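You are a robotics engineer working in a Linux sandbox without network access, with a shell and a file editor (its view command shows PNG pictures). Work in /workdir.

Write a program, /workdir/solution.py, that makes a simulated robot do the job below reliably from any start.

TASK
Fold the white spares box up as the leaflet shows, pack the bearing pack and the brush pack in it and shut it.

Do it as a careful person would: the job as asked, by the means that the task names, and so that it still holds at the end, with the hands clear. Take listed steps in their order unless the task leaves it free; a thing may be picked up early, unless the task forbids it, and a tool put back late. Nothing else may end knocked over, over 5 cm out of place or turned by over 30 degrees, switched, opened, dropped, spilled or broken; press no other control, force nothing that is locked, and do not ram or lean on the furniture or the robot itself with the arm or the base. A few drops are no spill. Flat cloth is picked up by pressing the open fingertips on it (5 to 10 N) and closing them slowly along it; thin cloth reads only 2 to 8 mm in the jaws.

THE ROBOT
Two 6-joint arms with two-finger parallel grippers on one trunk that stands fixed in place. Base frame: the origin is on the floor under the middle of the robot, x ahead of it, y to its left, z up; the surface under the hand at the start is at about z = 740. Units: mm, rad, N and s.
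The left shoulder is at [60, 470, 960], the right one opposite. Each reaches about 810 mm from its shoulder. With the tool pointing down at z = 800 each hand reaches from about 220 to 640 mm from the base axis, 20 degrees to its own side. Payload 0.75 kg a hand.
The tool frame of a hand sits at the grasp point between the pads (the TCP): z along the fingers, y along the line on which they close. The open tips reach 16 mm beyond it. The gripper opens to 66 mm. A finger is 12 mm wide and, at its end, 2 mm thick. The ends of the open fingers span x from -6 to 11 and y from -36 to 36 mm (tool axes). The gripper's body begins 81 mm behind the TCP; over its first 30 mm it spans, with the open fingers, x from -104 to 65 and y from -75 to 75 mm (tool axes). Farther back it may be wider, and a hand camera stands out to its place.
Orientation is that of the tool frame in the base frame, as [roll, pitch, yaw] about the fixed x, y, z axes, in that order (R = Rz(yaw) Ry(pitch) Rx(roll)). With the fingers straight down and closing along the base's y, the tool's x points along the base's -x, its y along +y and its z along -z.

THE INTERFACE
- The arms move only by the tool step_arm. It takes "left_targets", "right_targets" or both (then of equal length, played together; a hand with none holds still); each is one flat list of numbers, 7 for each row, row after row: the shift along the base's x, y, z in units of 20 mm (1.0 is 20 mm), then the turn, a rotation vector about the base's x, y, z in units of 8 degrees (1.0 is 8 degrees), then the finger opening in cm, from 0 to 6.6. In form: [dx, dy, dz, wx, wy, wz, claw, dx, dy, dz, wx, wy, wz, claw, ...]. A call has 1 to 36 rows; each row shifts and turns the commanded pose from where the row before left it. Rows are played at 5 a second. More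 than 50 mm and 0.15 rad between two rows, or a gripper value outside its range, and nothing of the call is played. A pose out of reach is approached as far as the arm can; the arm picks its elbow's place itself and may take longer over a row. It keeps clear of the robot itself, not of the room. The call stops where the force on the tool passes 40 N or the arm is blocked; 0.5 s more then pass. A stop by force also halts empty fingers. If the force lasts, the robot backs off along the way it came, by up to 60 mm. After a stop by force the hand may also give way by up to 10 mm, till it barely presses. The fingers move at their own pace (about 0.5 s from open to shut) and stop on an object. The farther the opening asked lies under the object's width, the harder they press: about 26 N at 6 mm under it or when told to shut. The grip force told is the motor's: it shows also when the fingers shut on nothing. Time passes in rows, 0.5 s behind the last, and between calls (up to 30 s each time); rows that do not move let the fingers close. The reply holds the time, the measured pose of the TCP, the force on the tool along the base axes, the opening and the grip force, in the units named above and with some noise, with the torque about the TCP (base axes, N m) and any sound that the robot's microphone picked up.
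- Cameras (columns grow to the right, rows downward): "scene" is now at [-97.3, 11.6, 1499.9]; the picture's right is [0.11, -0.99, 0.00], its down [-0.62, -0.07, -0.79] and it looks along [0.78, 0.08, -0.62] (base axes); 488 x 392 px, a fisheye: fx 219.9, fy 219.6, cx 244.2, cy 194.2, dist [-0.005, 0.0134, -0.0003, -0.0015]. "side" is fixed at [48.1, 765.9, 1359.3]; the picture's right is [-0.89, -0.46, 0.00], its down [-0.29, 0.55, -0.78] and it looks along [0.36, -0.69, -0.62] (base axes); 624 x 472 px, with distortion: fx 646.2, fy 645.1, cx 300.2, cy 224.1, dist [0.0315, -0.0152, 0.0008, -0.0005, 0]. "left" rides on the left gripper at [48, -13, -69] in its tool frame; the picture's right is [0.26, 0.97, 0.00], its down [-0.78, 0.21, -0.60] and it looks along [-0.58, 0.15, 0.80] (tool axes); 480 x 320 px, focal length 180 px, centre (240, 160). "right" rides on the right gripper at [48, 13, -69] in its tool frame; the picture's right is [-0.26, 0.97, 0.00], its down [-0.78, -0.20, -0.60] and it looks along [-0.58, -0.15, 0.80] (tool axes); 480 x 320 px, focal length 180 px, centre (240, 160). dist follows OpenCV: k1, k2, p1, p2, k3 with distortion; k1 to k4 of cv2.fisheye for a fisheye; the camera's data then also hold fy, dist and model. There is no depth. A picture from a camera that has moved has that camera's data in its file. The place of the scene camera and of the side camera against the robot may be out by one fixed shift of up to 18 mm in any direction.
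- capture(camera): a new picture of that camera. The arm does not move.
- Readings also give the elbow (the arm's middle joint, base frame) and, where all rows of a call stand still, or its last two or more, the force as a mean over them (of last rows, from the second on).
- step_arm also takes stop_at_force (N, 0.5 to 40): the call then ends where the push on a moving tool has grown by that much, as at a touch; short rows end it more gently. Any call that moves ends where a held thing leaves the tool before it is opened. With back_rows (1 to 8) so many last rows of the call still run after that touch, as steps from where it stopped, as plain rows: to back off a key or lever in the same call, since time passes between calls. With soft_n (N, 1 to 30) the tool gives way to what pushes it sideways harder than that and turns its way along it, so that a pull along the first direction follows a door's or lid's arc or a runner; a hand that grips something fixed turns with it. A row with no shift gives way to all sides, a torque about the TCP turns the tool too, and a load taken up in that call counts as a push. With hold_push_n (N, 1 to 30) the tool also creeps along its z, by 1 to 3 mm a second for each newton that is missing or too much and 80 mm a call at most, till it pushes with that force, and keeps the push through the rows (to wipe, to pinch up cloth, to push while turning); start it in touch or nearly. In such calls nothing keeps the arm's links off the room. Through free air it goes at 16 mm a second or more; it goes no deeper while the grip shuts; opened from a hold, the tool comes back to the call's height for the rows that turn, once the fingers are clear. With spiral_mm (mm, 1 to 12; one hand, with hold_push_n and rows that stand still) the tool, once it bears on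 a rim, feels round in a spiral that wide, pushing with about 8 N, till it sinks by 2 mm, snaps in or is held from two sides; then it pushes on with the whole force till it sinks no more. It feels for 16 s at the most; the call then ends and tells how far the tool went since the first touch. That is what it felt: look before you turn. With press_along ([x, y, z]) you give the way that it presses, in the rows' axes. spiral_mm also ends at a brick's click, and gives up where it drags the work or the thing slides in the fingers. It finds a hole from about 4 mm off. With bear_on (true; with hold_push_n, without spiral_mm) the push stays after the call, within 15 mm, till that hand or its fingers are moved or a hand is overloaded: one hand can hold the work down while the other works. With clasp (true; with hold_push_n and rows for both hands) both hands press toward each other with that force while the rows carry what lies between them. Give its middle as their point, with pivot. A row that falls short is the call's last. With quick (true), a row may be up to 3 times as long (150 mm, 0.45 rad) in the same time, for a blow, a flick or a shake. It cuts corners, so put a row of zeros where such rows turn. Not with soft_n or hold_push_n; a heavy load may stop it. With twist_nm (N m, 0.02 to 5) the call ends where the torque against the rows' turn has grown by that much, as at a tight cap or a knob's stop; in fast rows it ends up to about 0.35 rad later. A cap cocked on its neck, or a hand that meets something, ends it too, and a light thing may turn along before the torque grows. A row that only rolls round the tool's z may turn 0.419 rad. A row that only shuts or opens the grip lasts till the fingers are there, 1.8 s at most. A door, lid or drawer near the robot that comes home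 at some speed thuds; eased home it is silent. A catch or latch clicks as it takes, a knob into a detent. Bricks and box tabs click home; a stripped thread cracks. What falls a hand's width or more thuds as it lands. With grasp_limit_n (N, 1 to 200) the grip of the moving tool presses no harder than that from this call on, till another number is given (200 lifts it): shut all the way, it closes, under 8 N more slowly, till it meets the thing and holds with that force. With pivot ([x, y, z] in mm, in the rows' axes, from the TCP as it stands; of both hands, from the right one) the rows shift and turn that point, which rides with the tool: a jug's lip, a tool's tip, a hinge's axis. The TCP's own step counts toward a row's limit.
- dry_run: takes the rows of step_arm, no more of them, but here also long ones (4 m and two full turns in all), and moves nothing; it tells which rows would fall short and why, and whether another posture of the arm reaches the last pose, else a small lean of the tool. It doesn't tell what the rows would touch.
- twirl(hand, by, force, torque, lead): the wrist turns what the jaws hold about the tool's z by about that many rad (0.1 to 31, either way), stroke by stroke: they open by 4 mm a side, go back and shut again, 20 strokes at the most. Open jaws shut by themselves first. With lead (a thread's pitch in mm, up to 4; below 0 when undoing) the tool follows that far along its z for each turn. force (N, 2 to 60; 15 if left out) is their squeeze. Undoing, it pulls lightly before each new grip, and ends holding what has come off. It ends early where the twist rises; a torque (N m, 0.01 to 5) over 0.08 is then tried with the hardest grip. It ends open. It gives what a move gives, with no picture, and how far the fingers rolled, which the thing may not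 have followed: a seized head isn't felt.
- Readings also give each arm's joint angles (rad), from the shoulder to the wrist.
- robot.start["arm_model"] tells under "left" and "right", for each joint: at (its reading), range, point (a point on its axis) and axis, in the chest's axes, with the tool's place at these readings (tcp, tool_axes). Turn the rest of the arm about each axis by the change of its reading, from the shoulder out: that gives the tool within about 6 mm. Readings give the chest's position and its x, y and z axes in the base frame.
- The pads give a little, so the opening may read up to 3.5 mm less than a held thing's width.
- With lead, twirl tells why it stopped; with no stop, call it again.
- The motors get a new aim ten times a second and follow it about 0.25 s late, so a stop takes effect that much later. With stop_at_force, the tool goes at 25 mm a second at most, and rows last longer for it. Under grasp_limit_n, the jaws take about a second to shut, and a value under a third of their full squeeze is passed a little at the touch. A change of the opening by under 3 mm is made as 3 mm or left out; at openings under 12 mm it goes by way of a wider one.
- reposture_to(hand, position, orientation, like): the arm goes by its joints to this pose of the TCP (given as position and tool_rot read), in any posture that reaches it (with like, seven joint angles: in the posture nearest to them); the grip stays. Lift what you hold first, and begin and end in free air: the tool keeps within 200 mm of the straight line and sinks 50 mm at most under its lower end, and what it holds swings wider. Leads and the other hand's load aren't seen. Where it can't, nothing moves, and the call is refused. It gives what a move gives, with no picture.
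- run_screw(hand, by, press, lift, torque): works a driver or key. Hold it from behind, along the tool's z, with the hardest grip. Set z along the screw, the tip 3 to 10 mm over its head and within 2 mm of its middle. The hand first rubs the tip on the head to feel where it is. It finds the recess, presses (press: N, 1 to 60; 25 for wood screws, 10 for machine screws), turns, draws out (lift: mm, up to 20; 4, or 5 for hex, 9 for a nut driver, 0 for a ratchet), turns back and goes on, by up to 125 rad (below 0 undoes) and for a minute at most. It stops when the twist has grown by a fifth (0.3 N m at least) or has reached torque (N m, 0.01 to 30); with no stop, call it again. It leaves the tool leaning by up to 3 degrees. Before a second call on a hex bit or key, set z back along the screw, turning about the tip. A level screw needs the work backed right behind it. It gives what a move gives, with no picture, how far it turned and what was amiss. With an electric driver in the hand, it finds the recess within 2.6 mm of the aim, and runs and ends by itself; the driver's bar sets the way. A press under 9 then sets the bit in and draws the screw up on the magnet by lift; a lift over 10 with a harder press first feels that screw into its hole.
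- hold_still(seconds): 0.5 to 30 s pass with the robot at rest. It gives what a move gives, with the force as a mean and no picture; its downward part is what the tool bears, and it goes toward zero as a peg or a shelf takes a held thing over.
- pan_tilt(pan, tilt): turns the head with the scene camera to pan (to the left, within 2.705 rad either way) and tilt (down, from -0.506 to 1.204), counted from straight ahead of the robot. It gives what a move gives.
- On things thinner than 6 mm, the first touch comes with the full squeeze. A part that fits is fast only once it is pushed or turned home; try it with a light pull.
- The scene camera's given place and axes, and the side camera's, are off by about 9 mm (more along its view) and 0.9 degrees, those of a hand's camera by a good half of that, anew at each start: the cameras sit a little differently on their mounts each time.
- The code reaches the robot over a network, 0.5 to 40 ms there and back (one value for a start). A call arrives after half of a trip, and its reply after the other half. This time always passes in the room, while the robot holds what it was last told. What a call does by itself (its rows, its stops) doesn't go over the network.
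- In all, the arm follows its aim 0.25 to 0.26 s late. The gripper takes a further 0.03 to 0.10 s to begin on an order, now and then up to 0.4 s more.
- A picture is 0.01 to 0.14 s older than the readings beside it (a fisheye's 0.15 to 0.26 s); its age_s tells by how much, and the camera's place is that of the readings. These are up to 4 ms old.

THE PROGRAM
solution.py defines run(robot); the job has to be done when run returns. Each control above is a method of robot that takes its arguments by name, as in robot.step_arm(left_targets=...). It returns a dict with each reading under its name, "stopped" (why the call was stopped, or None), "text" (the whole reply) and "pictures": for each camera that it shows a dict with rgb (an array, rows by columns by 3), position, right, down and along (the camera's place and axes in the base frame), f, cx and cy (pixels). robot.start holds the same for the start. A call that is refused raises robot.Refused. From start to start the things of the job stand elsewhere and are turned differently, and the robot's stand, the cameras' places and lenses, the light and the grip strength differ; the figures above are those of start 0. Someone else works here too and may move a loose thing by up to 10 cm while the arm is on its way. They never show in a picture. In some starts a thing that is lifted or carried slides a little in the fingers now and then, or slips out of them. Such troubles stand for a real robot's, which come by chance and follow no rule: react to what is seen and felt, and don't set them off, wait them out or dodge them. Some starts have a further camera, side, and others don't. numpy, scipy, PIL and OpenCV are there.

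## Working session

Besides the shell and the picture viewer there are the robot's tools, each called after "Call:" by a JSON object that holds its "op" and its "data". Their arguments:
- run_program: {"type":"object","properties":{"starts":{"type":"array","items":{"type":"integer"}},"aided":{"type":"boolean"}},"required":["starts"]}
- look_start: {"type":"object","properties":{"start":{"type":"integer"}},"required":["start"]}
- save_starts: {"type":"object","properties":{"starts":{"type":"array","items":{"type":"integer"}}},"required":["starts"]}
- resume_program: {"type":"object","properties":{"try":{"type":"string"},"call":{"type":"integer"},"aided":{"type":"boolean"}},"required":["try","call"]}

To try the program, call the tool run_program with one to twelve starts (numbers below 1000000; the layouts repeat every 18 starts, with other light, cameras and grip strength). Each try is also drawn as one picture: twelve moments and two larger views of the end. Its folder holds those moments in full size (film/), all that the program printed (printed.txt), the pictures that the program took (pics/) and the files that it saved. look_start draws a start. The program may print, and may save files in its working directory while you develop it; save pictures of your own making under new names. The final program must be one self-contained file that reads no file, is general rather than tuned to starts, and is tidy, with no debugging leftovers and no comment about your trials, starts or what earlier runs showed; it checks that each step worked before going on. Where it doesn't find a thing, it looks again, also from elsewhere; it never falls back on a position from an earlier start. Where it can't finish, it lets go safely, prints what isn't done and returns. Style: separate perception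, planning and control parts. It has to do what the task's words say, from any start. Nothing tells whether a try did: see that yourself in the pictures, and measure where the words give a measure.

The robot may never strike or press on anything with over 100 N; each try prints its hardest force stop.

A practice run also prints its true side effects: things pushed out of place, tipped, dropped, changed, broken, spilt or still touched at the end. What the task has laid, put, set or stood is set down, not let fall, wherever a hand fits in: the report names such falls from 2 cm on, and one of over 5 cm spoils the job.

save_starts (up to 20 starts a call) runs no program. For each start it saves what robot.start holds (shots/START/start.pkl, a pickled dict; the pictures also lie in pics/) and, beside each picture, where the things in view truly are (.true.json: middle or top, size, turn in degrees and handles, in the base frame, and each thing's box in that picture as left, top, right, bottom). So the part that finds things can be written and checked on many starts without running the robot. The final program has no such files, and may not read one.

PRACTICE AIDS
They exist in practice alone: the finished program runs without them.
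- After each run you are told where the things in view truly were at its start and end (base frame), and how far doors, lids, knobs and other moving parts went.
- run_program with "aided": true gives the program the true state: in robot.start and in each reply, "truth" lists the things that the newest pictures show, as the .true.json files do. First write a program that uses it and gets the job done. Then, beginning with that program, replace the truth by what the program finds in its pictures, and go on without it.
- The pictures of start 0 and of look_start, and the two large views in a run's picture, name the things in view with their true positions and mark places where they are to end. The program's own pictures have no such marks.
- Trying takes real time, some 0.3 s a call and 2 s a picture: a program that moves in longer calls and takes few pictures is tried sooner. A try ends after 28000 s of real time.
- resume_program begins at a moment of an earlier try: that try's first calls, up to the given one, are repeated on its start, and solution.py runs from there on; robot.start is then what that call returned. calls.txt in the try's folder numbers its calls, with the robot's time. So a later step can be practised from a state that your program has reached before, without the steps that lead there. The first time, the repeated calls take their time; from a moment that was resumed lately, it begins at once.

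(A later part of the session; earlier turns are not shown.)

```bash
cd /workdir && cat src/d_planning.py
```

```text
# ------------------------------------------------------------------------------------------------
# Planning: manoeuvres, as lists of moves in the frame of the thing that is worked on
# ------------------------------------------------------------------------------------------------

DOWN = np.diag([-1.0, 1.0, -1.0])
RESTS = {"left": Waypoint(make_pose(DOWN, (300, 400, 1000)), push=np.zeros(3), by_joints=True, fixed=True),
         "right": Waypoint(make_pose(DOWN, (300, -400, 1000)), push=np.zeros(3), by_joints=True, fixed=True)}
CREASE_KEEPS = 0.595      # the share of a held fold that stays after the card has sprung back
CREASE_SECONDS = 8.0
FIRM, GENTLE = 200.0, 9.0
LOW_CARRY, HIGH_CARRY = 30.0, 75.0


class Move:
    """Waypoints for one hand or both, how to play them, and what has to hold after them."""

    free = False         # nothing is touched
    squeeze = None       # the limit of the grip
    sliding = False      # the jaws slide along what they touch, so they may lose it
    when = None          # a test of the hands' readings; the move is left out if it fails
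    exact = False        # the goal is insisted on
    trim = False         # the push is corrected by its reading
    wait = 0.0           # seconds to stay
    width = None         # the range that the opening has to be in
    lag = None           # how far the fingertips may fall short
    confirm = False      # the hand's camera checks that the box is still in its place

    def __init__(self, paths, **terms):
        self.paths = {side: path if isinstance(path, list) else [path] for side, path in paths.items()}
        vars(self).update(terms)


def by(side, path, **terms):
    return Move({side: path}, **terms)


def aim(tip, along, across, offset=0.0, flip=1, **terms):
    """The waypoint that has tip at offset from the middle between the fingertips, toward across."""
    pose = tip_pose(tip, along, np.multiply(across, flip, dtype=float))
    return Waypoint(pose @ make_pose(position=(0, -offset * flip, 0)), **terms)


def shifted(point, shift, **terms):
    return Waypoint(make_pose(point.pose[:3, :3], point.pose[:3, 3] + shift), **terms)


def slanted(toward, angle_deg):
    """The direction that is turned from straight down toward a level one."""
    angle = np.radians(angle_deg)
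    return np.sin(angle) * np.asarray(toward, float) - np.cos(angle) * Z


def approach(side, goal, grip, heights, way=Z, confirm=True):
    """Comes to the first height over a waypoint from anywhere, then sinks in stages."""
    hover = by(side, shifted(goal, way * heights[0], grip=grip, by_joints=True), free=True, confirm=confirm)
    return [hover] + [by(side, shifted(goal, way * height), free=True, lag=9) for height in heights[1:]]


def press_down(side, point, force):
    return [by(side, [point, Waypoint(push=-force / 2 * Z)], lag=9, trim=True),
            by(side, Waypoint(push=-force * Z, rows=2), trim=True)]


def leave(side, point, height=90.0, way=Z):
    return [by(side, [Waypoint(push=np.zeros(3)), shifted(point, way * height)], free=True)]


def pinch(side, width=None, squeeze=FIRM):
    return [by(side, [Waypoint(grip=0), Waypoint(rows=3)], squeeze=squeeze, width=width)]


def rest(side):
    return [by(side, RESTS[side], free=True)]


def other(side):
    return SIDES[1 - SIDES.index(side)]


def pinned(side, spot, along, across, work):
    """The work, done by one hand while the other presses the box onto the table."""
    tip = aim([*spot, 5], along, across)
    return (approach(side, tip, 0, (95, 17, 5)) + press_down(side, tip, 16)
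            + work + rest(other(side)) + leave(side, tip))


class Flap:
    """A flap that is folded up from the table: the hand for it, the place on its crease, and how far it may go."""

    def __init__(self, name, side, shift, lean_deg=0.0, pin=None, limit_deg=168.0):
        panel = PANELS[name]
        self.name, self.side, self.lean_deg, self.pin, self.limit_deg = name, side, lean_deg, pin, limit_deg
        self.depth, self.inward = panel.depth, -panel.outward
        self.origin = panel.hinge * [1, 1, 0] + Y * shift

    def place(self, inward, height):
        return self.origin + inward * self.inward + height * Z


FLOOR_PIN = ("right", (0, -65), (0.1, 0.8, -1), Y)
LID_PIN = ("right", (0, 150), (0, 0.6, -1), X)
FLAPS = {flap.name: flap for flap in (
    Flap("left side", "left", 58, 15, FLOOR_PIN, 150), Flap("right side", "left", 58, 22, FLOOR_PIN, 150),
    Flap("inner wall", "right", 0), Flap("lid flap", "left", 0, 20, LID_PIN),
    Flap("left lid wing", "left", 26, 15, LID_PIN), Flap("right lid wing", "left", 26, 15, LID_PIN))}


def lift_flap(flap, flip, tilt_deg, top_deg):
    """Presses beside the crease with one finger, nips the flap's edge with the other and tilts it up."""
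    side, span = flap.side, min(66.0, flap.depth + 10)

    def nip(angle_deg, width, **terms):
        along = slanted(-flap.inward, angle_deg)
        return aim(flap.place(6.5, 4.5), along, flap.inward, width / 2, flip, **terms)

    level = nip(tilt_deg, span, rows=2)
    return approach(side, level, span, (80, 20, 7)) + press_down(side, level, 18) + [
        by(side, [nip(tilt_deg, span - 4, grip=span - 14, drag=-Z), Waypoint(rows=3)], squeeze=GENTLE),
        by(side, nip(tilt_deg + 4, span - 4, rows=8)),
        by(side, nip(top_deg, span - 4 - top_deg / 10, rows=10), wait=3),
        by(side, [nip(top_deg - 10, 66, grip=66, rows=4), nip(0, 66, rows=5)])] + leave(side, nip(0, 66))


def fold_flap(flap, flip, now_deg, top_deg):
    """Pushes a lifted flap over with the outer finger and keeps it there till the crease has set."""
    def behind(angle_deg, bias=3.0):
        cos, sin = np.cos(np.radians(angle_deg)), np.sin(np.radians(angle_deg))
        if angle_deg <= 90:
            inward, height = (bias - flap.depth) * cos - 1.5 * sin, max(flap.depth * sin - 17, 1)
        else:
            inward, height = (17 - flap.depth) * cos - 1.5 * sin, (flap.depth - 17) * sin - 1.5 * cos
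        return aim(flap.place(inward, height + 3.5), slanted(-Y, flap.lean_deg), flap.inward, -33, flip, speed=8)

    def arc(first, last, bias=3.0):
        return [behind(angle, bias) for angle in np.linspace(first, last, int(abs(last - first) / 8) + 2)]

    side, first = flap.side, min(max(now_deg - 8, 20), 75)
    back = arc(top_deg, min(CREASE_KEEPS * top_deg - 12, 75), -6)
    return pinned(*flap.pin, approach(side, shifted(behind(first), 4 * Z - 13 * flap.inward), 66, (85, 0)) + [
        by(side, arc(first, top_deg), exact=True, wait=CREASE_SECONDS), by(side, back)] + leave(side, back[-1]))


def on_panel(name, angles, spot, along, flip, **terms):
    """The waypoint that pinches a panel at a spot of the flat blank, with the fingers along it."""
    pose = panel_poses(angles)[name] @ tip_pose([*spot, BOARD / 2], [*along, 0], Z * flip)
    return Waypoint(pose, **terms)


def turn_ear(name, flip, now_deg, top_deg):
    """Takes an ear from above and turns it into the box, far enough for it to stay square."""
    panel = PANELS[name]
    out, end = np.sign(panel.hinge[:2])
    side = "left" if end > 0 else "right"

    def held(angle_deg, **terms):
        return on_panel(name, {panel.parent: 87, name: angle_deg}, (115 * out, 118.3 * end), (-out, 0), flip, **terms)

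    def arc(first, last):
        return [held(angle) for angle in np.linspace(first, last, int(abs(last - first) / 7) + 2)[1:]]

    square = CREASE_KEEPS * top_deg + 3
    work = approach(side, held(now_deg), 36, (80, 0)) + pinch(side, (0.5, 6)) + [
        by(side, arc(now_deg, top_deg), exact=False, wait=CREASE_SECONDS, width=(0.5, 6)),
        by(side, arc(top_deg, square)), by(side, Waypoint(grip=24, rows=3))] + leave(side, held(square), 75)
    return pinned(other(side), (0, -112 * end), (0.1, 0.5 * end, -1), Y, work)


ROLL_X = 42.0


def across_front(y, z, tilt_deg, offset, **terms):
    """A waypoint of the hand that works on the front wall; it leans forward by the tilt."""
    return aim((ROLL_X, y, z), slanted(Y, tilt_deg), Y, offset, **terms)


def raise_front_wall():
    """Slips the outer finger under the lifted inner wall and brings the front wall upright."""
    def outer(y, z, tilt_deg):
        return across_front(y, z + 1.5, tilt_deg, -33, speed=8)

    push = [outer(-165, 5, 45), outer(-150, 12, 45), outer(-138, 22, 45), outer(-122, 36, 42),
            outer(-102, 44, 38), outer(-84, 45, 33)]
    return approach("right", outer(-213, 6, 45), 66, (85, 24, 4)) + [
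        by("right", outer(-200, 6, 45), free=True), by("right", push, wait=5),
        by("right", [outer(-102, 44, 33), outer(-130, 45, 33)]), by("right", outer(-175, 115, 33), free=True)]


def roll_inner_wall(now):
    """One finger strokes the inner wall over the ears and down while the other backs the front wall."""
    def stroke(front, top, inner, out, high, push=(0, 0)):
        poses = panel_poses({"front wall": max(front, now["front wall"] - 5), "wall top": max(top, now["wall top"]),
                             "inner wall": max(inner, min(now["inner wall"] - 5, 95))})
        stroking = apply(poses["inner wall"], [0, -143.4 - out, -1.5])[1:]
        span = stroking - apply(poses["front wall"], [0, -81.6 - high, -1])[1:]
        tilt_deg, width = min(np.degrees(np.arctan2(span[1], span[0])), 60), np.linalg.norm(span)
        return across_front(*stroking, tilt_deg, width / 2, grip=width, speed=5, push=np.array([0, *push], float))

    first = stroke(0, 0, 0, 34, 48)
    strokes = [
        [first, stroke(68, 3, 28, 38, 48), stroke(84, 8, 38, 42, 48), stroke(85, 12, 60, 44, 45)],
        [stroke(85, 13, 80, 45, 42), stroke(86, 14, 95, 46, 38, (0, -3))],
        [stroke(86, 15, 110, 46, 34, (-2, -7)), stroke(85, 20, 120, 46, 30, (-3, -10))],
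        [stroke(83, 32, 122, 46, 26, (0, -9)), Waypoint(rows=8)],
        across_front(-64, 28, 0, 13, grip=26, push=-4 * Z, speed=5),
        across_front(-68, 28, 0, 9, grip=18, push=np.zeros(3), speed=5)]
    both_walls = [across_front(-78.2, 26, 0, 0, grip=0, rows=3), Waypoint(rows=6)]
    unjam = [across_front(-75, 14, -8, 0, grip=28, speed=6), Waypoint(grip=0), Waypoint(rows=6),
             across_front(-77, 14, 10, 0, rows=10), Waypoint(rows=3)]
    return (approach("right", first, first.grip, (60, 12), unit(Z / 2 - Y), confirm=False)
            + [by("right", path, sliding=True) for path in strokes]
            + [by("right", both_walls, sliding=True, squeeze=GENTLE)]
            + [by("right", unjam, sliding=True, when=lambda hands: hands["right"].width > 17)] * 3
            + [by("right", both_walls, sliding=True, width=(7.5, 17), lag=18)])


def press_tabs():
    """Presses on the wall's top, while the right hand holds the walls together, till the tabs click."""
    def unlocked(side, path, **terms):
        return by(side, path, when=lambda hands: not hands.clicked, **terms)

    def squeezed(limit):
        return unlocked("right", Waypoint(grip=0, rows=6), squeeze=limit, sliding=True)

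    along = slanted(X, 22)
    aside = by("left", aim((-110, 30, 130), along, X, grip=0, by_joints=True), free=True)
    moves = [aside, by("left", aim((-77, -77, 118), along, X), free=True)]
    for y in (-77.5, -74.5, -80.5):
        top = aim((-55, y, 62), along, X)
        moves += [unlocked("left", shifted(top, -along * 20, push=np.zeros(3)), free=True), squeezed(GENTLE),
                  unlocked("left", shifted(top, -along * 8), free=True)]
        moves += [unlocked("left", [shifted(top, along * force / 6, push=-force * Z, rows=3), Waypoint(rows=3)])
                  for force in (10, 17, 23)]
        moves += [squeezed(FIRM), squeezed(GENTLE), unlocked("right", Waypoint(grip=12.5), wait=2)]
    moves += [by("left", Waypoint(push=-20 * Z, rows=2)), by("right", Waypoint(grip=30, rows=3), wait=4)]
    return moves + leave("left", top, 60, -along) + [aside] + rest("left")


def close_front(now):
    """Raises the front wall, rolls the inner wall over and presses its tabs into the floor."""
    along = slanted(-Y, 25)
    clamp, loose = (aim((x, 25, 28), along, X) for x in (-81.5, -85.5))
    moves = approach("left", loose, 45, (90, 35, 0), -along) + [
        by("left", [clamp.changed(grip=0), Waypoint(rows=3)], squeeze=FIRM, width=(0.5, 6)),
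        by("left", Waypoint(push=-12 * Z, rows=2))]
    if now["front wall"] < 32:
        moves += raise_front_wall()
        now = {**now, "front wall": 43}
    moves += roll_inner_wall(now)
    moves += [by("left", [Waypoint(push=np.zeros(3)), Waypoint(grip=30, rows=3)])] + leave("left", clamp, 80)
    return moves + press_tabs() + leave("right", across_front(-78.2, 24, 0, 0))


def from_behind(y, z, rise_deg, **terms):
    return aim((0, y, z), slanted(-Y, 90 - rise_deg), X, **terms)


def on_lid(wall_deg, lid_deg, out=138.0, **terms):
    """The shut left fingers against the lid's outside, this far out from its crease."""
    angles = {"back wall": wall_deg, "lid": lid_deg}
    pose = panel_poses(angles)["lid"]
    rise = np.interp(wall_deg + lid_deg, [33, 90, 130], [22, 40, 50])
    corner = 6 * np.sqrt(1 - (slanted(-Y, 90 - rise) @ pose[:3, 2]) ** 2)
    return from_behind(*apply(pose, (0, 136.5 + out, -corner))[1:], rise, **terms)


def behind_lid(wall_deg):
    """Brings the left fingers under a lid that slants up."""
    under = on_lid(max(wall_deg - 10, 13), 0)
    far = shifted(under, 55 * Y)
    return [by("left", from_behind(*(tip_of(far.pose)[1:] + [15, 100]), 50, grip=0, by_joints=True), free=True),
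            by("left", far, free=True), by("left", shifted(under, 0), free=True)]


def raise_back_wall(now):
    """Lifts the lid by its flap to break the back wall's crease, then stands the wall up from behind."""
    def held(wall_deg, flap_deg, out=0.0, pull=0.0, **terms):
        point = on_panel("lid flap", {"back wall": wall_deg, "lid flap": flap_deg}, (0, 312 + out), (0, -1), -1)
        return shifted(point, pull * slanted(Y, 90 + wall_deg), **terms)

    work, wall = [], now["back wall"]
    if wall < 17:
        first = min(now["lid flap"] - 3, 67)
        work += [by("left", held(wall, first, 70, grip=30, by_joints=True), free=True, confirm=True),
                 by("left", held(wall, first), free=True, lag=9)] + pinch("left", (0.5, 6))
        work += [by("left", [held(angle, first - angle / 5, pull=3) for angle in np.linspace(wall, 62, 11)[1:]], wait=6),
                 by("left", [held(angle, first - angle / 5, pull=1) for angle in np.linspace(56, 26, 5)]),
                 by("left", held(24, first - 3, grip=30, rows=3)), by("left", held(24, first - 3, 50), free=True)]
        wall = 23
    up = [on_lid(angle, 8, 132, speed=15) for angle in np.linspace(wall - 3, 90, 10)] + [on_lid(90, 14)]
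    down = [on_lid(angle, 0) for angle in (80, 65, 50, 34)]
    work += behind_lid(wall) + [by("left", up, wait=CREASE_SECONDS, lag=9), by("left", down),
                                by("left", [shifted(down[-1], 60 * Y), shifted(down[-1], 70 * Y + 110 * Z)], free=True)]
    return pinned("right", (0, 15), (0, 0.37, -1), X, work)


def shut_lid(now):
    """One hand lowers the lid; the other keeps the box from sliding, then steers the flap in behind the front wall."""
    def at(y, z, **terms):
        return aim((0, y, z), (0, 1, -0.6), Z, **terms)

    def on_flap(flap_deg):
        pose = panel_poses({"back wall": 90, "lid": 61, "lid flap": flap_deg})["lid flap"]
        return at(*apply(pose, (0, 330, -1.5))[1:], speed=8)

    def lowered(lid_deg, **terms):
        return on_lid(90, lid_deg, 125, speed=8, **terms)

    wall = now["back wall"]
    moves = behind_lid(wall) + [
        by("right", at(-130, 130, grip=0, by_joints=True), free=True),
        by("right", at(-105, 48), free=True), by("right", at(-85.5, 44, speed=8), free=True),
        by("left", [on_lid(angle, 8, 130, speed=15) for angle in np.linspace(wall - 3, 90, 7)], lag=9),
        by("left", [lowered(angle) for angle in (15, 28, 40, 46)], lag=7),
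        by("left", [lowered(angle) for angle in (52, 57, 61)], lag=7, wait=3),
        by("right", [at(-125, 60), at(-130, 130)], free=True), by("right", on_flap(42), free=True),
        by("right", [on_flap(angle) for angle in (60, 75, 90, 105)])]
    moves += [Move({"left": lowered(angle), "right": at(y, z, speed=6)})
              for angle, y, z in ((67, -58, 78), (72, -55, 68), (75, -50, 67), (80, -58, 66))]
    moves += [by("right", [at(-95, 68), at(-130, 100)], free=True)] + rest("right")
    home = [lowered(85), lowered(90.5, push=-4 * Z), Waypoint(rows=3)]
    return moves + [by("left", home, wait=CREASE_SECONDS)] + leave("left", lowered(90))


def press_lid(side, flip):
    tip = aim((0, -50, 58), slanted(Y if side == "right" else -Y, 15), X, flip=flip)
    return approach(side, tip, 0, (90, 30)) + [
        by(side, [tip.changed(speed=5), Waypoint(push=-5 * Z, rows=3)], wait=CREASE_SECONDS)] + leave(side, tip)


def slide_blank(side, spot, flip, motion):
    """Presses on the flat blank with the open fingertips and drags it by a motion of its frame."""
    start = aim([*spot, 4.5], -Z, X, flip=flip)
    end = Waypoint(motion @ start.pose, speed=8)
    way = end.pose[:3, 3] - start.pose[:3, 3] + 1e-3 * X
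    end = end.changed(push=5 * unit(way) - 12 * Z, drag=unit(way) - Z / 2)
    return approach(side, start, 66, (80, 16, 5)) + press_down(side, start, 12) + [by(side, end)] + leave(side, end)


def carry_box(side, spot, flip, motion):
    """Takes the box by a side wall and draws it over the table by a motion of its frame."""
    held, loose = (aim((x, spot[1], 30), -Z, X, flip=flip) for x in (spot[0], spot[0] * 1.03))
    end = Waypoint(motion @ held.pose, speed=12)
    return approach(side, loose, 40, (80, 0)) + [
        by(side, [held.changed(grip=0), Waypoint(rows=3)], squeeze=FIRM, width=(0.5, 6)),
        by(side, shifted(end, Z, speed=12), width=(0.5, 6)), by(side, end.changed(grip=34, rows=3))] + leave(side, end, 80)


def over_pack(pose, hold, height, **terms):
    """The right hand over a pack. The hold is the tool's lean along the pack, and its flip."""
    lean_deg, flip = hold
    return aim(pose[:3, 3] + height * Z, slanted(pose[:3, 0], lean_deg), pose[:3, 1], flip=flip, **terms)


def hover_over(pose, hold):
    grasp = over_pack(pose, hold, 7)
    return [by("right", shifted(grasp, -133 * grasp.pose[:3, 2], grip=66, by_joints=True), free=True)]


def move_pack(name, start, end, hold, height):
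    """Takes a pack by its long sides, carries it low, lifts it to a height near its end and sets it down."""
    width = PACK_SIZES[name][1]
    held = (width - 5, width + 3)
    grasp, release = over_pack(start, hold, 7), over_pack(end, hold, 6.5)
    way = step_between(grasp.pose, release.pose)
    near = Waypoint(nudged(grasp.pose, way * max(1 - 200 / np.linalg.norm(way[:3]), 0)))
    return approach("right", grasp, 66, (133, 30, 0), -grasp.pose[:3, 2])[1:] + pinch("right", held) + [
        by("right", shifted(grasp, LOW_CARRY * Z, speed=15), free=True, width=held),
        by("right", [shifted(near, LOW_CARRY * Z), shifted(near, height * Z), shifted(release, height * Z)],
           free=True, width=held),
        by("right", shifted(release, 20 * Z, speed=20), free=True, width=held, lag=9),
        by("right", release.changed(speed=7)), by("right", Waypoint(grip=width + 7, rows=2))] + leave("right", release, 110)


# ------------------------------------------------------------------------------------------------
# Planning: whether a manoeuvre can be done, where to do it, and where to look from
# ------------------------------------------------------------------------------------------------

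STAND = np.array([[[-300, -700, 780], [190, 700, 830]],
                  *([shoulder - [60, 60, 130], shoulder + [60, 60, 60]] for shoulder in SHOULDERS.values())])
LONGEST_REACH = 596.0


class Planner:
    """Tries manoeuvres out on the model. A margin is in mm, or in hundredths of a rad for a joint."""

    def __init__(self, hands):
        self.hands, self.table = hands, None

    def joint_margin(self, side, q):
        reach = np.linalg.norm(arm_chain(side, q)[2][3] - SHOULDERS[side])
        return min(LONGEST_REACH - reach, 100 * np.minimum(q - JOINT_LOW, JOINT_HIGH - q).min() - 8, 100 * abs(q[4]) - 30)

    def hand(self, side, q, grip):
        """The tool's pose, the hand's blocks, points on them, and points along the forearm."""
        pose, _, joints = arm_chain(side, q + self.hands[side].calibration[:6])
        blocks = hand_blocks(side, grip)
        forearm = joints[2] + np.linspace(0, 1, 8)[:, None] * (joints[3] - joints[2])
        return pose, blocks, apply(pose, block_points(blocks)).reshape(-1, 3), forearm

    def room_margin(self, hand):
        _, _, points, forearm = hand
        margins = [outside_blocks(STAND, points).min() - 10, outside_blocks(STAND, forearm).min() - 40]
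        if self.table:
            margins.append(self.table.room_behind(points - 0.6 * (points[:, 2:] - TABLE_Z) * X) - 10)
        return min(margins)

    @staticmethod
    def gap_between(first, second):
        if np.linalg.norm(first[0][:3, 3] - second[0][:3, 3]) > 420:
            return np.inf
        gaps = []
        for (pose, blocks, _, _), (_, _, points, forearm) in ((first, second), (second, first)):
            gaps += [outside_blocks(blocks, apply(inverse(pose), points)).min(),
                     outside_blocks(blocks, apply(inverse(pose), forearm)).min() - 30]
        return min(gaps)

    def margin(self, moves, frame, enough=0.0):
        """The least margin of the moves, played from the rests; gives up once it is under enough."""
        state = {side: (self.hands[side].joints_for(RESTS[side].pose), 66.0) for side in SIDES}
        least, stages = np.inf, []
        for move in moves:
            for side, path in move.paths.items():
                for point in path:
                    first, grip = state[side]
                    q = first if point.pose is None else self.hands[side].joints_for(
                        point.placed(frame).pose, None if point.by_joints else first)
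                    if q is None or not point.by_joints and np.abs(q - first).max() > 2:
                        return -np.inf
                    least = min(least, self.joint_margin(side, q))
                    if point.push is not None and point.push[2] < -5 and self.table:
                        least = min(least, tip_of(tool_pose(side, q))[0] - self.table.near - 12)
                    if least < enough:
                        return least
                    for share in (0.15, 0.4, 0.7, 0.85, 1) if point.by_joints else (1,):
                        state[side] = (first + share * (q - first), grip if point.grip is None else point.grip)
                        stages.append((side, dict(state)))
        for side, state in stages:
            moving, still = (self.hand(name, *state[name]) for name in (side, other(side)))
            least = min(least, self.room_margin(moving), self.gap_between(moving, still) - 4)
            if least < enough:
                break
        return least

    def choose(self, variants, frame, enough=0.0):
        """The first of these manoeuvres that has enough margin, or None."""
        return next((moves for moves in variants if self.margin(moves, frame, enough) >= enough), None)

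    def pack_hold(self, name, start, ends, height):
        """The most upright way to hold a pack that reaches one of the ends, and that end."""
        for enough in (10.0, 0.0):
            for lean_deg, end, flip in itertools.product((0, 8, -8, 16, -16, 24, -24, 32, -32), ends, (1, -1)):
                hold, end = (lean_deg, flip), turned_like(end, start)
                moves = hover_over(start, hold) + move_pack(name, start, end, hold, height)
                if self.margin(moves, np.eye(4), enough) >= enough:
                    return hold, end
        raise Failure(f"the {name} is out of reach")

    def stands_well(self, box, needs, spare=0.0):
        """Whether the box is on the table with these points of it, and clear of what stands there."""
        support = apply(box.pose, [(*point, 0) for point in [(-55, -80), (-55, 80), *needs]])
        return (support[:, 0].min() >= self.table.near + spare
                and self.table.room_behind(np.vstack(box.corners())) >= 10 + spare)

    def station(self, variants, box, wish, needs, yaws_deg):
        """The box's pose nearest to the wished place at which one of the manoeuvres goes with ease."""
        shifts = sorted(itertools.product(range(-30, 136, 15), range(-120, 121, 15), yaws_deg),
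                        key=lambda s: s[0] ** 2 + s[1] ** 2 + (3 * (s[2] - yaws_deg[0])) ** 2)
        for enough in (8.0, 3.0):
            for x, y, yaw_deg in shifts:
                pose = flat_pose(wish[0] + x, wish[1] + y, np.radians(yaw_deg), box.pose[2, 3])
                if self.stands_well(Box(pose, box.angles), needs, enough) and self.choose(variants, pose, enough):
                    return pose
        return None

    def viewpoints(self, side, distances, leans_deg, rolls_deg, focus, swing_deg=0.0):
        """Tool poses whose camera has the focus in the middle of what the fingers leave free."""
        heading = np.arctan2(*(focus - SHOULDERS[side])[1::-1])
        sight = CAMERA_MOUNTS[side][:3, :3] @ unit([0, -85, 180])
        for distance, lean, roll in itertools.product(distances, leans_deg, rolls_deg):
            rotation = (turn(Z * heading) @ turn(-Y * np.radians(lean)) @ turn(X * np.radians(swing_deg))
                        @ turn(Z * np.radians(roll)) @ DOWN)
            yield make_pose(rotation, focus - rotation @ (CAMERA_MOUNTS[side][:3, 3] + distance * sight))

    def good_viewpoints(self, choices, box, targets):
        """The safe ones of these (side, tool pose); first those that show most of the targets, and largest."""
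        def worth(choice):
            side, pose = choice
            local = apply(inverse(pose @ CAMERA_MOUNTS[side]), targets)
            across, down = (local[:, :2] / np.maximum(local[:, 2:], 1) * 180).T
            free = (np.abs(across) < 230) & (down > -152) & (down < np.interp(np.abs(across), [70, 170], [-28, 5]))
            return (free / np.linalg.norm(local, axis=1) ** 0.5).sum()

        rim = box.rim_points()
        for side, pose in sorted(choices, key=worth, reverse=True):
            q = self.hands[side].joints_for(pose)
            if q is not None and self.joint_margin(side, q) > 5:
                hand = self.hand(side, q, 66)
                if self.room_margin(hand) > 20 and outside_blocks(hand[1], apply(inverse(pose), rim)).min() > 45 \
                        and tip_of(pose)[2] > TABLE_Z + 65:
                    yield side, pose
```

```bash
cd /workdir && cat src/a_geometry.py src/a_model.py src/c_control.py
```

```text
"""Folds the white spares box, packs the bearing pack and the brush pack in it and shuts it.

Units are mm, rad and N; names that end in _deg and the box's fold angles are in degrees.
The box frame has its origin on the table under the middle of the box's floor, with x toward
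the box's right side, y toward its lid and z up.
"""
import copy
import itertools

import cv2
import numpy as np
from scipy.ndimage import map_coordinates
from scipy.optimize import least_squares
from scipy.spatial.transform import Rotation

SIDES = ("left", "right")
X, Y, Z = np.eye(3)


class Failure(Exception):
    """A step of the job that could not be done."""


# ------------------------------------------------------------------------------------------------
# Geometry and arm kinematics
# ------------------------------------------------------------------------------------------------

def unit(vector):
    vector = np.asarray(vector, float)
    return vector / np.linalg.norm(vector)


def turn(rotvec):
    return cv2.Rodrigues(np.asarray(rotvec, float))[0]


def rotvec_of(matrix):
    return Rotation.from_matrix(matrix).as_rotvec()


def wrap(angle):
    return (angle + np.pi) % (2 * np.pi) - np.pi


def make_pose(rotation=np.eye(3), position=(0, 0, 0)):
    pose = np.eye(4)
    pose[:3, :3], pose[:3, 3] = rotation, position
    return pose


def inverse(pose):
    return make_pose(pose[:3, :3].T, -pose[:3, :3].T @ pose[:3, 3])


def apply(pose, points):
    return np.asarray(points, float) @ pose[:3, :3].T + pose[:3, 3]


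def nudged(pose, step):
    """The pose shifted by step[:3] and turned about its own origin by the vector step[3:]."""
    return make_pose(turn(step[3:]) @ pose[:3, :3], pose[:3, 3] + step[:3])


def step_between(start, end):
    return np.r_[end[:3, 3] - start[:3, 3], rotvec_of(end[:3, :3] @ start[:3, :3].T)]


def flat_pose(x, y, yaw, z):
    return make_pose(turn(Z * yaw), (x, y, z))


def yaw_of(pose):
    return np.arctan2(pose[1, 0], pose[0, 0])


def turned_like(pose, model):
    """The pose, or the pose turned half round, whichever is nearer to the model."""
    return pose if pose[:3, 0] @ model[:3, 0] > 0 else pose @ flat_pose(0, 0, np.pi, 0)


SHOULDERS = {"left": np.array([60.0, 470.0, 960.0]), "right": np.array([60.0, -470.0, 960.0])}
JOINT_SIGNS = {"left": np.array([-1, 1, 1, -1, 1, -1]), "right": np.ones(6)}
JOINT_LOW = np.array([-3.054, -1.815, 0.035, -3.054, -1.832, -3.054])
JOINT_HIGH = np.array([3.054, 1.221, 3.106, 3.054, 2.199, 3.054])
UPPER_ARM, FOREARM, HAND_LENGTH = np.array([60.0, 0.0, 300.0]), 300.0, 199.8
TOOL_AXES = np.array([[0.0, 0.0, 1.0], [0.0, 1.0, 0.0], [-1.0, 0.0, 0.0]])
TIP_REACH = 16.0


def arm_chain(side, q):
    """The tool's pose, and each joint's axis and a point on it."""
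    shoulder = SHOULDERS[side]
    waist = turn(Z * q[0])
    elbow = shoulder + waist @ turn(Y * q[1]) @ UPPER_ARM
    forearm = waist @ turn(Y * (q[1] + q[2] - np.pi / 2))
    wrist = elbow + forearm[:, 0] * FOREARM
    rolled = forearm @ turn(X * q[3])
    tool = rolled @ turn(Y * q[4]) @ turn(X * q[5]) @ TOOL_AXES
    axes = np.array([Z, waist[:, 1], waist[:, 1], forearm[:, 0], rolled[:, 1], tool[:, 2]])
    points = np.array([shoulder, shoulder, elbow, wrist, wrist, wrist])
    return make_pose(tool, wrist + tool[:, 2] * HAND_LENGTH), axes, points


def tool_pose(side, q):
    return arm_chain(side, q)[0]


def joint_angles(side, pose, like=None):
    """Inverse kinematics with the elbow up; None where the wrist is out of reach."""
    wrist = pose[:3, 3] - pose[:3, 2] * HAND_LENGTH - SHOULDERS[side]
    upper, out, far = np.linalg.norm(UPPER_ARM), np.hypot(*wrist[:2]), np.linalg.norm(wrist)
    cosine = (upper ** 2 + far ** 2 - FOREARM ** 2) / (2 * upper * far)
    if abs(cosine) > 1:
        return None
    heading = np.arctan2(wrist[1], wrist[0])
    rise = np.arctan2(wrist[2], out) + np.arccos(cosine)
    lean = np.pi / 2 - rise - np.arctan2(UPPER_ARM[0], UPPER_ARM[2])
    dip = -np.arctan2(wrist[2] - upper * np.sin(rise), out - upper * np.cos(rise))
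    rest = (turn(Z * heading) @ turn(Y * dip)).T @ pose[:3, :3] @ TOOL_AXES.T
    q = np.array([heading, lean, dip - lean + np.pi / 2, np.arctan2(rest[1, 0], -rest[2, 0]),
                  np.arccos(np.clip(rest[0, 0], -1, 1)), np.arctan2(rest[0, 1], rest[0, 2])])
    if like is not None:
        flipped = np.r_[q[:3], wrap(q[3] + np.pi), -q[4], wrap(q[5] + np.pi)]
        if np.abs(flipped - like).sum() < np.abs(q - like).sum():
            return flipped
    return q


def tip_pose(tip, along, across):
    """The tool's pose with the fingertips at tip, the fingers along one way and closing across."""
    along = unit(along)
    across = unit(across - along * np.dot(across, along))
    rotation = np.column_stack([np.cross(across, along), across, along])
    return make_pose(rotation, np.asarray(tip, float) - TIP_REACH * along)


def tip_of(pose):
    return pose[:3, 3] + TIP_REACH * pose[:3, 2]


# ------------------------------------------------------------------------------------------------
# Models of the box, the packs and the hands
# ------------------------------------------------------------------------------------------------

TABLE_Z, BOARD, RIM_SPACING = 740.0, 2.9, 6.0
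PACK_SIZES = {"bearing pack": np.array([100.0, 48.0, 17.0]), "brush pack": np.array([84.0, 42.0, 17.0])}


def mirrored(half):
    return half + [(-x, y) for x, y in half[::-1]]


class Panel:
    """One panel of the blank: its outline when flat, and the crease that joins it to its parent."""

    def __init__(self, parent, hinge, outward, outline, flip=(1, 1)):
        self.parent = parent
        self.hinge = np.r_[np.multiply(hinge, flip), BOARD / 2]
        self.outward = np.r_[np.multiply(outward, flip), 0.0]
        self.axis = np.cross(self.outward, Z)
        self.outline = np.multiply(outline, flip, dtype=float)[::flip[0] * flip[1]]
        self.depth = ((self.outline - self.hinge[:2]) @ self.outward[:2]).max()
        self.sides = np.roll(self.outline, -1, 0) - self.outline
        self.normals = np.c_[self.sides[:, 1], -self.sides[:, 0]] / np.linalg.norm(self.sides, axis=1)[:, None]
        self.limits = (self.outline * self.normals).sum(1)

    def outside(self, points):
        """How far points of the flat blank lie outside the panel; negative inside."""
        return (points[..., :2] @ self.normals.T - self.limits).max(-1)


def blank_panels():
    """All panels, parents first. Outlines are convex and run counter-clockwise."""
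    panels = {"floor": Panel(None, (0, 0), (1, 0), mirrored([(81.5, -81.6), (81.5, 81.6)]))}
    for name, hinge, outward, parent, half in (
            ("front wall", -81.6, -1, "floor", [(83, -136.7), (83, -81.6)]),
            ("wall top", -136.7, -1, "front wall", [(79.5, -143.4), (79.5, -136.7)]),
            ("inner wall", -143.4, -1, "wall top", [(76.5, -198), (79.5, -143.4)]),
            ("back wall", 81.6, 1, "floor", [(82, 81.6), (82, 136.5)]),
            ("lid", 136.5, 1, "back wall", [(77, 136.5), (77, 290)]),
            ("lid flap", 290, 1, "lid", [(73.5, 290), (61.5, 338)])):
        panels[name] = Panel(parent, (0, hinge), (0, outward), mirrored(half))
    for side, x in (("left", -1), ("right", 1)):
        panels[f"{side} side"] = Panel(
            "floor", (81.5, 0), (1, 0), [(81.5, -79.5), (137.5, -79.5), (137.5, 79.5), (81.5, 79.5)], (x, 1))
        panels[f"{side} lid wing"] = Panel(
            "lid", (77, 214), (1, 0),
            [(77, 143), (90, 149), (100, 158), (112, 175), (124.5, 196), (124.5, 266), (77, 285)], (x, 1))
        panels[f"{side} tab"] = Panel(
            "inner wall", (44, -198), (0, -1), [(29, -201.5), (60, -201.5), (62, -198), (27, -198)], (x, 1))
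        for end, y in (("front", -1), ("back", 1)):
            panels[f"{side} {end} ear"] = Panel(
                f"{side} side", (110, 78.3), (0, 1),
                [(85, 78.3), (135.5, 78.3), (135.5, 119), (125.5, 139), (85, 139)], (x, y))
    return panels


PANELS = blank_panels()


def lineage(name):
    """The panel and all panels between it and the floor."""
    return [name] + lineage(PANELS[name].parent) if name else []


def panel_poses(angles):
    """For each panel, the motion in the box frame that takes it from flat to these fold angles."""
    poses = {None: np.eye(4)}
    for name, panel in PANELS.items():
        poses[name] = poses[panel.parent]
        if angles.get(name):
            rotation = turn(panel.axis * np.radians(angles[name]))
            poses[name] = poses[name] @ make_pose(rotation, panel.hinge - rotation @ panel.hinge)
    return poses


class Rim:
    """Points along a panel's outline, with their outward normals and whether the board is cut there."""

    def __init__(self, name):
        panel, points, normals = PANELS[name], [], []
        for start, side, normal in zip(panel.outline, panel.sides, panel.normals):
            length = np.linalg.norm(side)
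            if length > 8:
                shares = np.linspace(3, length - 3, max(2, int(length / RIM_SPACING))) / length
                points += [np.r_[start + share * side, 0] for share in shares]
                normals += [np.r_[normal, 0]] * len(shares)
        self.points, self.normals = np.array(points), np.array(normals)
        beyond = self.points + 1.5 * self.normals
        self.cut = np.all([other.outside(beyond) > 0 for other in PANELS.values()], axis=0)


RIMS = {name: Rim(name) for name in PANELS}


class Box:
    """Where the box stands and how far each of its creases is folded."""

    def __init__(self, pose, angles=()):
        self.pose, self.angles = pose, dict.fromkeys(PANELS, 0.0)
        self.angles.update(angles)

    def folded(self, angles):
        return Box(self.pose, {**self.angles, **angles})

    def corners(self):
        """Each panel's corners in the base frame."""
        poses = panel_poses(self.angles)
        return [apply(self.pose @ poses[name], np.c_[panel.outline, np.full(len(panel.outline), BOARD)])
                for name, panel in PANELS.items()]

    def rim_points(self, names=PANELS):
        poses = panel_poses(self.angles)
        return np.vstack([apply(self.pose @ poses[name], RIMS[name].points + Z * BOARD) for name in names])


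def cuboid_corners(size):
    """The corners of a cuboid that stands centred on the origin."""
    return np.array(list(itertools.product((-0.5, 0.5), (-0.5, 0.5), (0, 1)))) * size


def hand_blocks(side, opening):
    """Blocks that enclose a hand, as (low corner, high corner) in the tool frame."""
    camera = -13 if side == "left" else 13
    blocks = [((-20, -77, 90), (28, 77, 116)), ((20, camera - 14, 83), (64, camera + 14, 112)),
              ((-42, -24, 100), (24, 24, 152)), ((-118, -26, 114), (-42, 26, 156)),
              ((-32, -32, 152), (32, 32, 235))]
    for low, high in ((0, 8), (8, 18), (18, 32), (32, 50), (50, 90)):
        middle = (low + high) / 2
        wide, inner, outer = 6 + 0.33 * middle, opening / 2 + 0.085 * middle, opening / 2 + 2 + min(middle / 2, 25)
        blocks += [((-wide, inner, low), (wide, outer, high)), ((-wide, -outer, low), (wide, -inner, high))]
    return np.sort(np.array(blocks, float) * [1, 1, -1] + [0, 0, TIP_REACH], axis=1)


def outside_blocks(blocks, points):
    """The distance from each point to the nearest block; negative inside."""
    beyond = np.maximum(blocks[:, 0] - points[..., None, :], points[..., None, :] - blocks[:, 1])
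    return (np.linalg.norm(np.maximum(beyond, 0), axis=-1) + np.minimum(beyond.max(-1), 0)).min(-1)


def block_points(blocks):
    """For each block, its corners and the middles between them."""
    shares = np.array(list(itertools.product((0, 0.5, 1), repeat=3)))
    return blocks[:, None, 0] + shares * (blocks[:, None, 1] - blocks[:, None, 0])


# ------------------------------------------------------------------------------------------------
# Control: soft arms with joint friction, moved along paths of true tool poses
# ------------------------------------------------------------------------------------------------

FRICTION_BAND = np.array([2.5, 20.5, 9.0, 3.0, 5.0, 3.0]) / 1000      # how far a joint trails
JOINT_STIFFNESS = np.array([165.0, 200.0, 350.0, 57.0, 130.0, 10.0]) * 1000     # N mm per rad
ELBOW_LOAD, WRIST_LOAD, HAND_MOMENT = 8.7, 6.4, 490.0      # weight that the motors don't make up for
FRICTION_PUSH = 6.0      # what the joints' friction adds to the reading of a push
MAX_ROWS, ROW_SHIFT, ROW_TURN = 36, 48.0, 0.145


class Arm:
    """One arm: its readings, its calibration and the pose that it is believed to be told."""

    def __init__(self, side, reply):
        self.side = side
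        self.calibration = np.zeros(len(CALIBRATION_SPREAD))
        self.read(reply)
        self.grip = min(self.width, 66.0)
        self.restart()

    def read(self, reply):
        side = self.side
        rough = np.array(reply[side + "_joint angles"])[[0, 1, 3, 4, 5, 6]] * JOINT_SIGNS[side]
        rotation = Rotation.from_euler("xyz", reply[side + "_tool_rot"]).as_matrix()
        fine = joint_angles(side, make_pose(rotation, reply[side + "_position"]), rough)
        self.q = fine if fine is not None and np.abs(fine - rough).max() < 0.03 else rough
        self.width = reply[side + "_width"]
        self.squeeze = reply[side + "_finger_force"]
        self.force = np.array(reply[side + "_force"])

    @property
    def pose(self):
        return true_tool_pose(self.side, self.q, self.calibration)

    @property
    def target(self):
        return true_tool_pose(self.side, self.goal, self.calibration)

    @property
    def lag(self):
        return np.linalg.norm(tip_of(self.pose) - tip_of(self.target))

    def joints_for(self, pose, like=None):
        """The readings at which the tool truly has this pose; None where there are none."""
        shifted = make_pose(pose[:3, :3], pose[:3, 3] - self.calibration[12:15])
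        q = joint_angles(self.side, shifted, like)
        if q is None:
            return None
        q = q - self.calibration[:6]
        return q if (q > JOINT_LOW).all() and (q < JOINT_HIGH).all() else None

    def command_for(self, q, drive, push):
        """The pose to command so that the joints come to q and the fingertips push as asked."""
        pose, axes, points = arm_chain(self.side, q)
        torque = np.cross(axes, tip_of(pose) - points) @ push
        levers = ELBOW_LOAD * (points[2] - np.vstack([points[:2], [points[2]] * 4])) \
            + WRIST_LOAD * (points[3] - points) + HAND_MOMENT * pose[:3, 2]
        torque += np.cross(axes, levers) @ Z
        return tool_pose(self.side, q + FRICTION_BAND * drive + torque / JOINT_STIFFNESS)

    def drive_along(self, q, direction):
        """Which way each joint has to overcome its friction to shift the tool along direction."""
        pose, axes, points = arm_chain(self.side, q)
        jacobian = np.vstack([np.cross(axes, pose[:3, 3] - points).T, axes.T])
        return np.clip(np.linalg.lstsq(jacobian, np.r_[5 * unit(direction), 0, 0, 0], rcond=1e-5)[0] / 0.002, -1, 1)

    def rows_to(self, q, grip, push, drive):
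        """Advances the goal by one step and gives the row that commands it."""
        self.goal, self.grip, self.push, self.drive = q, grip, push, drive
        aim = self.command_for(q, self.drive, push)
        step, self.aim = step_between(self.aim, aim), aim
        return np.r_[step[:3] / 20, step[3:] / np.radians(8), grip / 10]

    def settle_aim(self, share):
        """Corrects the believed command by what the readings show in free air."""
        seen = self.command_for(self.q, self.drive, self.push)
        self.aim = nudged(self.aim, share * step_between(self.aim, seen))

    def trim_push(self):
        """Corrects the believed command by how much harder the hand presses than it is meant to."""
        way = unit(self.push)
        felt = way * (-self.force @ way - FRICTION_PUSH)
        self.aim = nudged(self.aim, step_between(*(self.command_for(self.goal, self.drive, push) for push in (self.push, felt))))

    def restart(self):
        """Takes up the readings as the goal, as after a call that was cut short."""
        self.goal, self.drive, self.push = self.q.copy(), np.zeros(6), np.zeros(3)
        self.aim = self.command_for(self.q, self.drive, self.push)


class Waypoint:
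    """A true tool pose, with the opening and the push to have there; None keeps what was.

    speed is in mm a row. drag is the way that a pressing hand is to overcome its joints' friction.
    """

    def __init__(self, pose=None, grip=None, push=None, speed=30.0, by_joints=False, rows=1, drag=None, fixed=False):
        self.pose, self.grip, self.push, self.drag, self.fixed = pose, grip, push, drag, fixed
        self.speed, self.by_joints, self.rows = speed, by_joints, rows

    def changed(self, **values):
        point = copy.copy(self)
        vars(point).update(values)
        return point

    def placed(self, frame):
        """The waypoint in the base frame, if it was given in this frame."""
        if self.fixed:
            return self
        return self.changed(pose=None if self.pose is None else frame @ self.pose,
                            push=None if self.push is None else frame[:3, :3] @ self.push)


class Hands:
    """Plays waypoints on both arms."""

    def __init__(self, robot):
        self.robot = robot
        self.arms = {side: Arm(side, robot.start) for side in SIDES}
        self.clicked = self.lost_hold = False

    def __getitem__(self, side):
        return self.arms[side]

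    def move(self, free=True, options=None, **paths):
        """Moves the named hands through their waypoints together; tells if all rows were played."""
        steps = {side: self.steps(self.arms[side], path) for side, path in paths.items()}
        count = max(len(track) for track in steps.values())
        rows = {side: [] for side in steps}
        for index in range(count):
            new = {side: self.arms[side].rows_to(*track[min(index, len(track) - 1)])
                   for side, track in steps.items()}
            parts = max(int(max(np.linalg.norm(row[:3]) * 20 / ROW_SHIFT,
                                np.linalg.norm(row[3:6]) * np.radians(8) / ROW_TURN)) + 1
                        for row in new.values())
            for side, row in new.items():
                rows[side] += [np.r_[row[:6] / parts, row[6]]] * parts
        done = self.play(rows, options or {})
        for side in paths:
            if not done:
                self.arms[side].restart()
            elif free is True or (free and side in free):
                self.arms[side].settle_aim(0.6)
        return done

    def play(self, rows, options):
        for first in range(0, max(map(len, rows.values())), MAX_ROWS):
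            reply = self.robot.step_arm(**options, **{
                side + "_targets": np.ravel(track[first:first + MAX_ROWS]).tolist()
                for side, track in rows.items()})
            self.take_in(reply)
            if reply["stopped"] or "out of reach" in reply["text"]:
                return False
        return True

    def wait(self, seconds):
        self.take_in(self.robot.hold_still(seconds=seconds))

    def take_in(self, reply):
        for arm in self.arms.values():
            arm.read(reply)
        self.clicked |= "click" in reply["text"]
        self.lost_hold = "left the tool" in reply["text"]

    @staticmethod
    def steps(arm, path):
        """One (joints, opening, push) for each row along the waypoints."""
        q, grip, push, drive = arm.goal, arm.grip, arm.push, arm.drive
        steps = []
        for point in path if isinstance(path, list) else [path]:
            start = true_tool_pose(arm.side, q, arm.calibration)
            end = start if point.pose is None else point.pose
            step = step_between(start, end)
            first_grip, grip = grip, grip if point.grip is None else point.grip
            first_push, push = push, push if point.push is None else np.asarray(point.push, float)
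            first, last = q, arm.joints_for(end, None if point.by_joints else q)
            if last is None:
                raise Failure(f"the {arm.side} hand can't reach {end[:3, 3].round()}")
            swing = np.abs(last - first).max() if point.by_joints else np.linalg.norm(step[3:])
            count = int(np.ceil(max(point.rows, np.linalg.norm(step[:3]) / point.speed, swing / 0.12)))
            first_drive = drive
            for share in np.arange(1, count + 1) / count:
                before = q
                if point.by_joints:
                    q = first + share * (last - first)
                else:
                    q = arm.joints_for(nudged(start, share * step), q)
                if q is None:
                    raise Failure(f"the {arm.side} hand can't get to {end[:3, 3].round()}")
                if point.drag is None:
                    drive = np.clip(drive + (q - before) / 0.002, -1, 1)
                else:
                    drive = first_drive + share * (arm.drive_along(last, point.drag) - first_drive)
                steps.append((q, first_grip + share * (grip - first_grip), first_push + share * (push - first_push), drive))
        return steps

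    def close_in(self, sides, tolerance=1.5, tries=3):
        """Repeats the last free goal until the readings agree with it."""
        for _ in range(tries):
            late = {}
            for side in sides:
                arm = self.arms[side]
                if arm.lag > tolerance:
                    arm.drive = np.clip(arm.drive + (arm.goal - arm.q) / 0.002, -1, 1)
                    late[side] = Waypoint()
            if not late:
                return
            self.move(**late)
```

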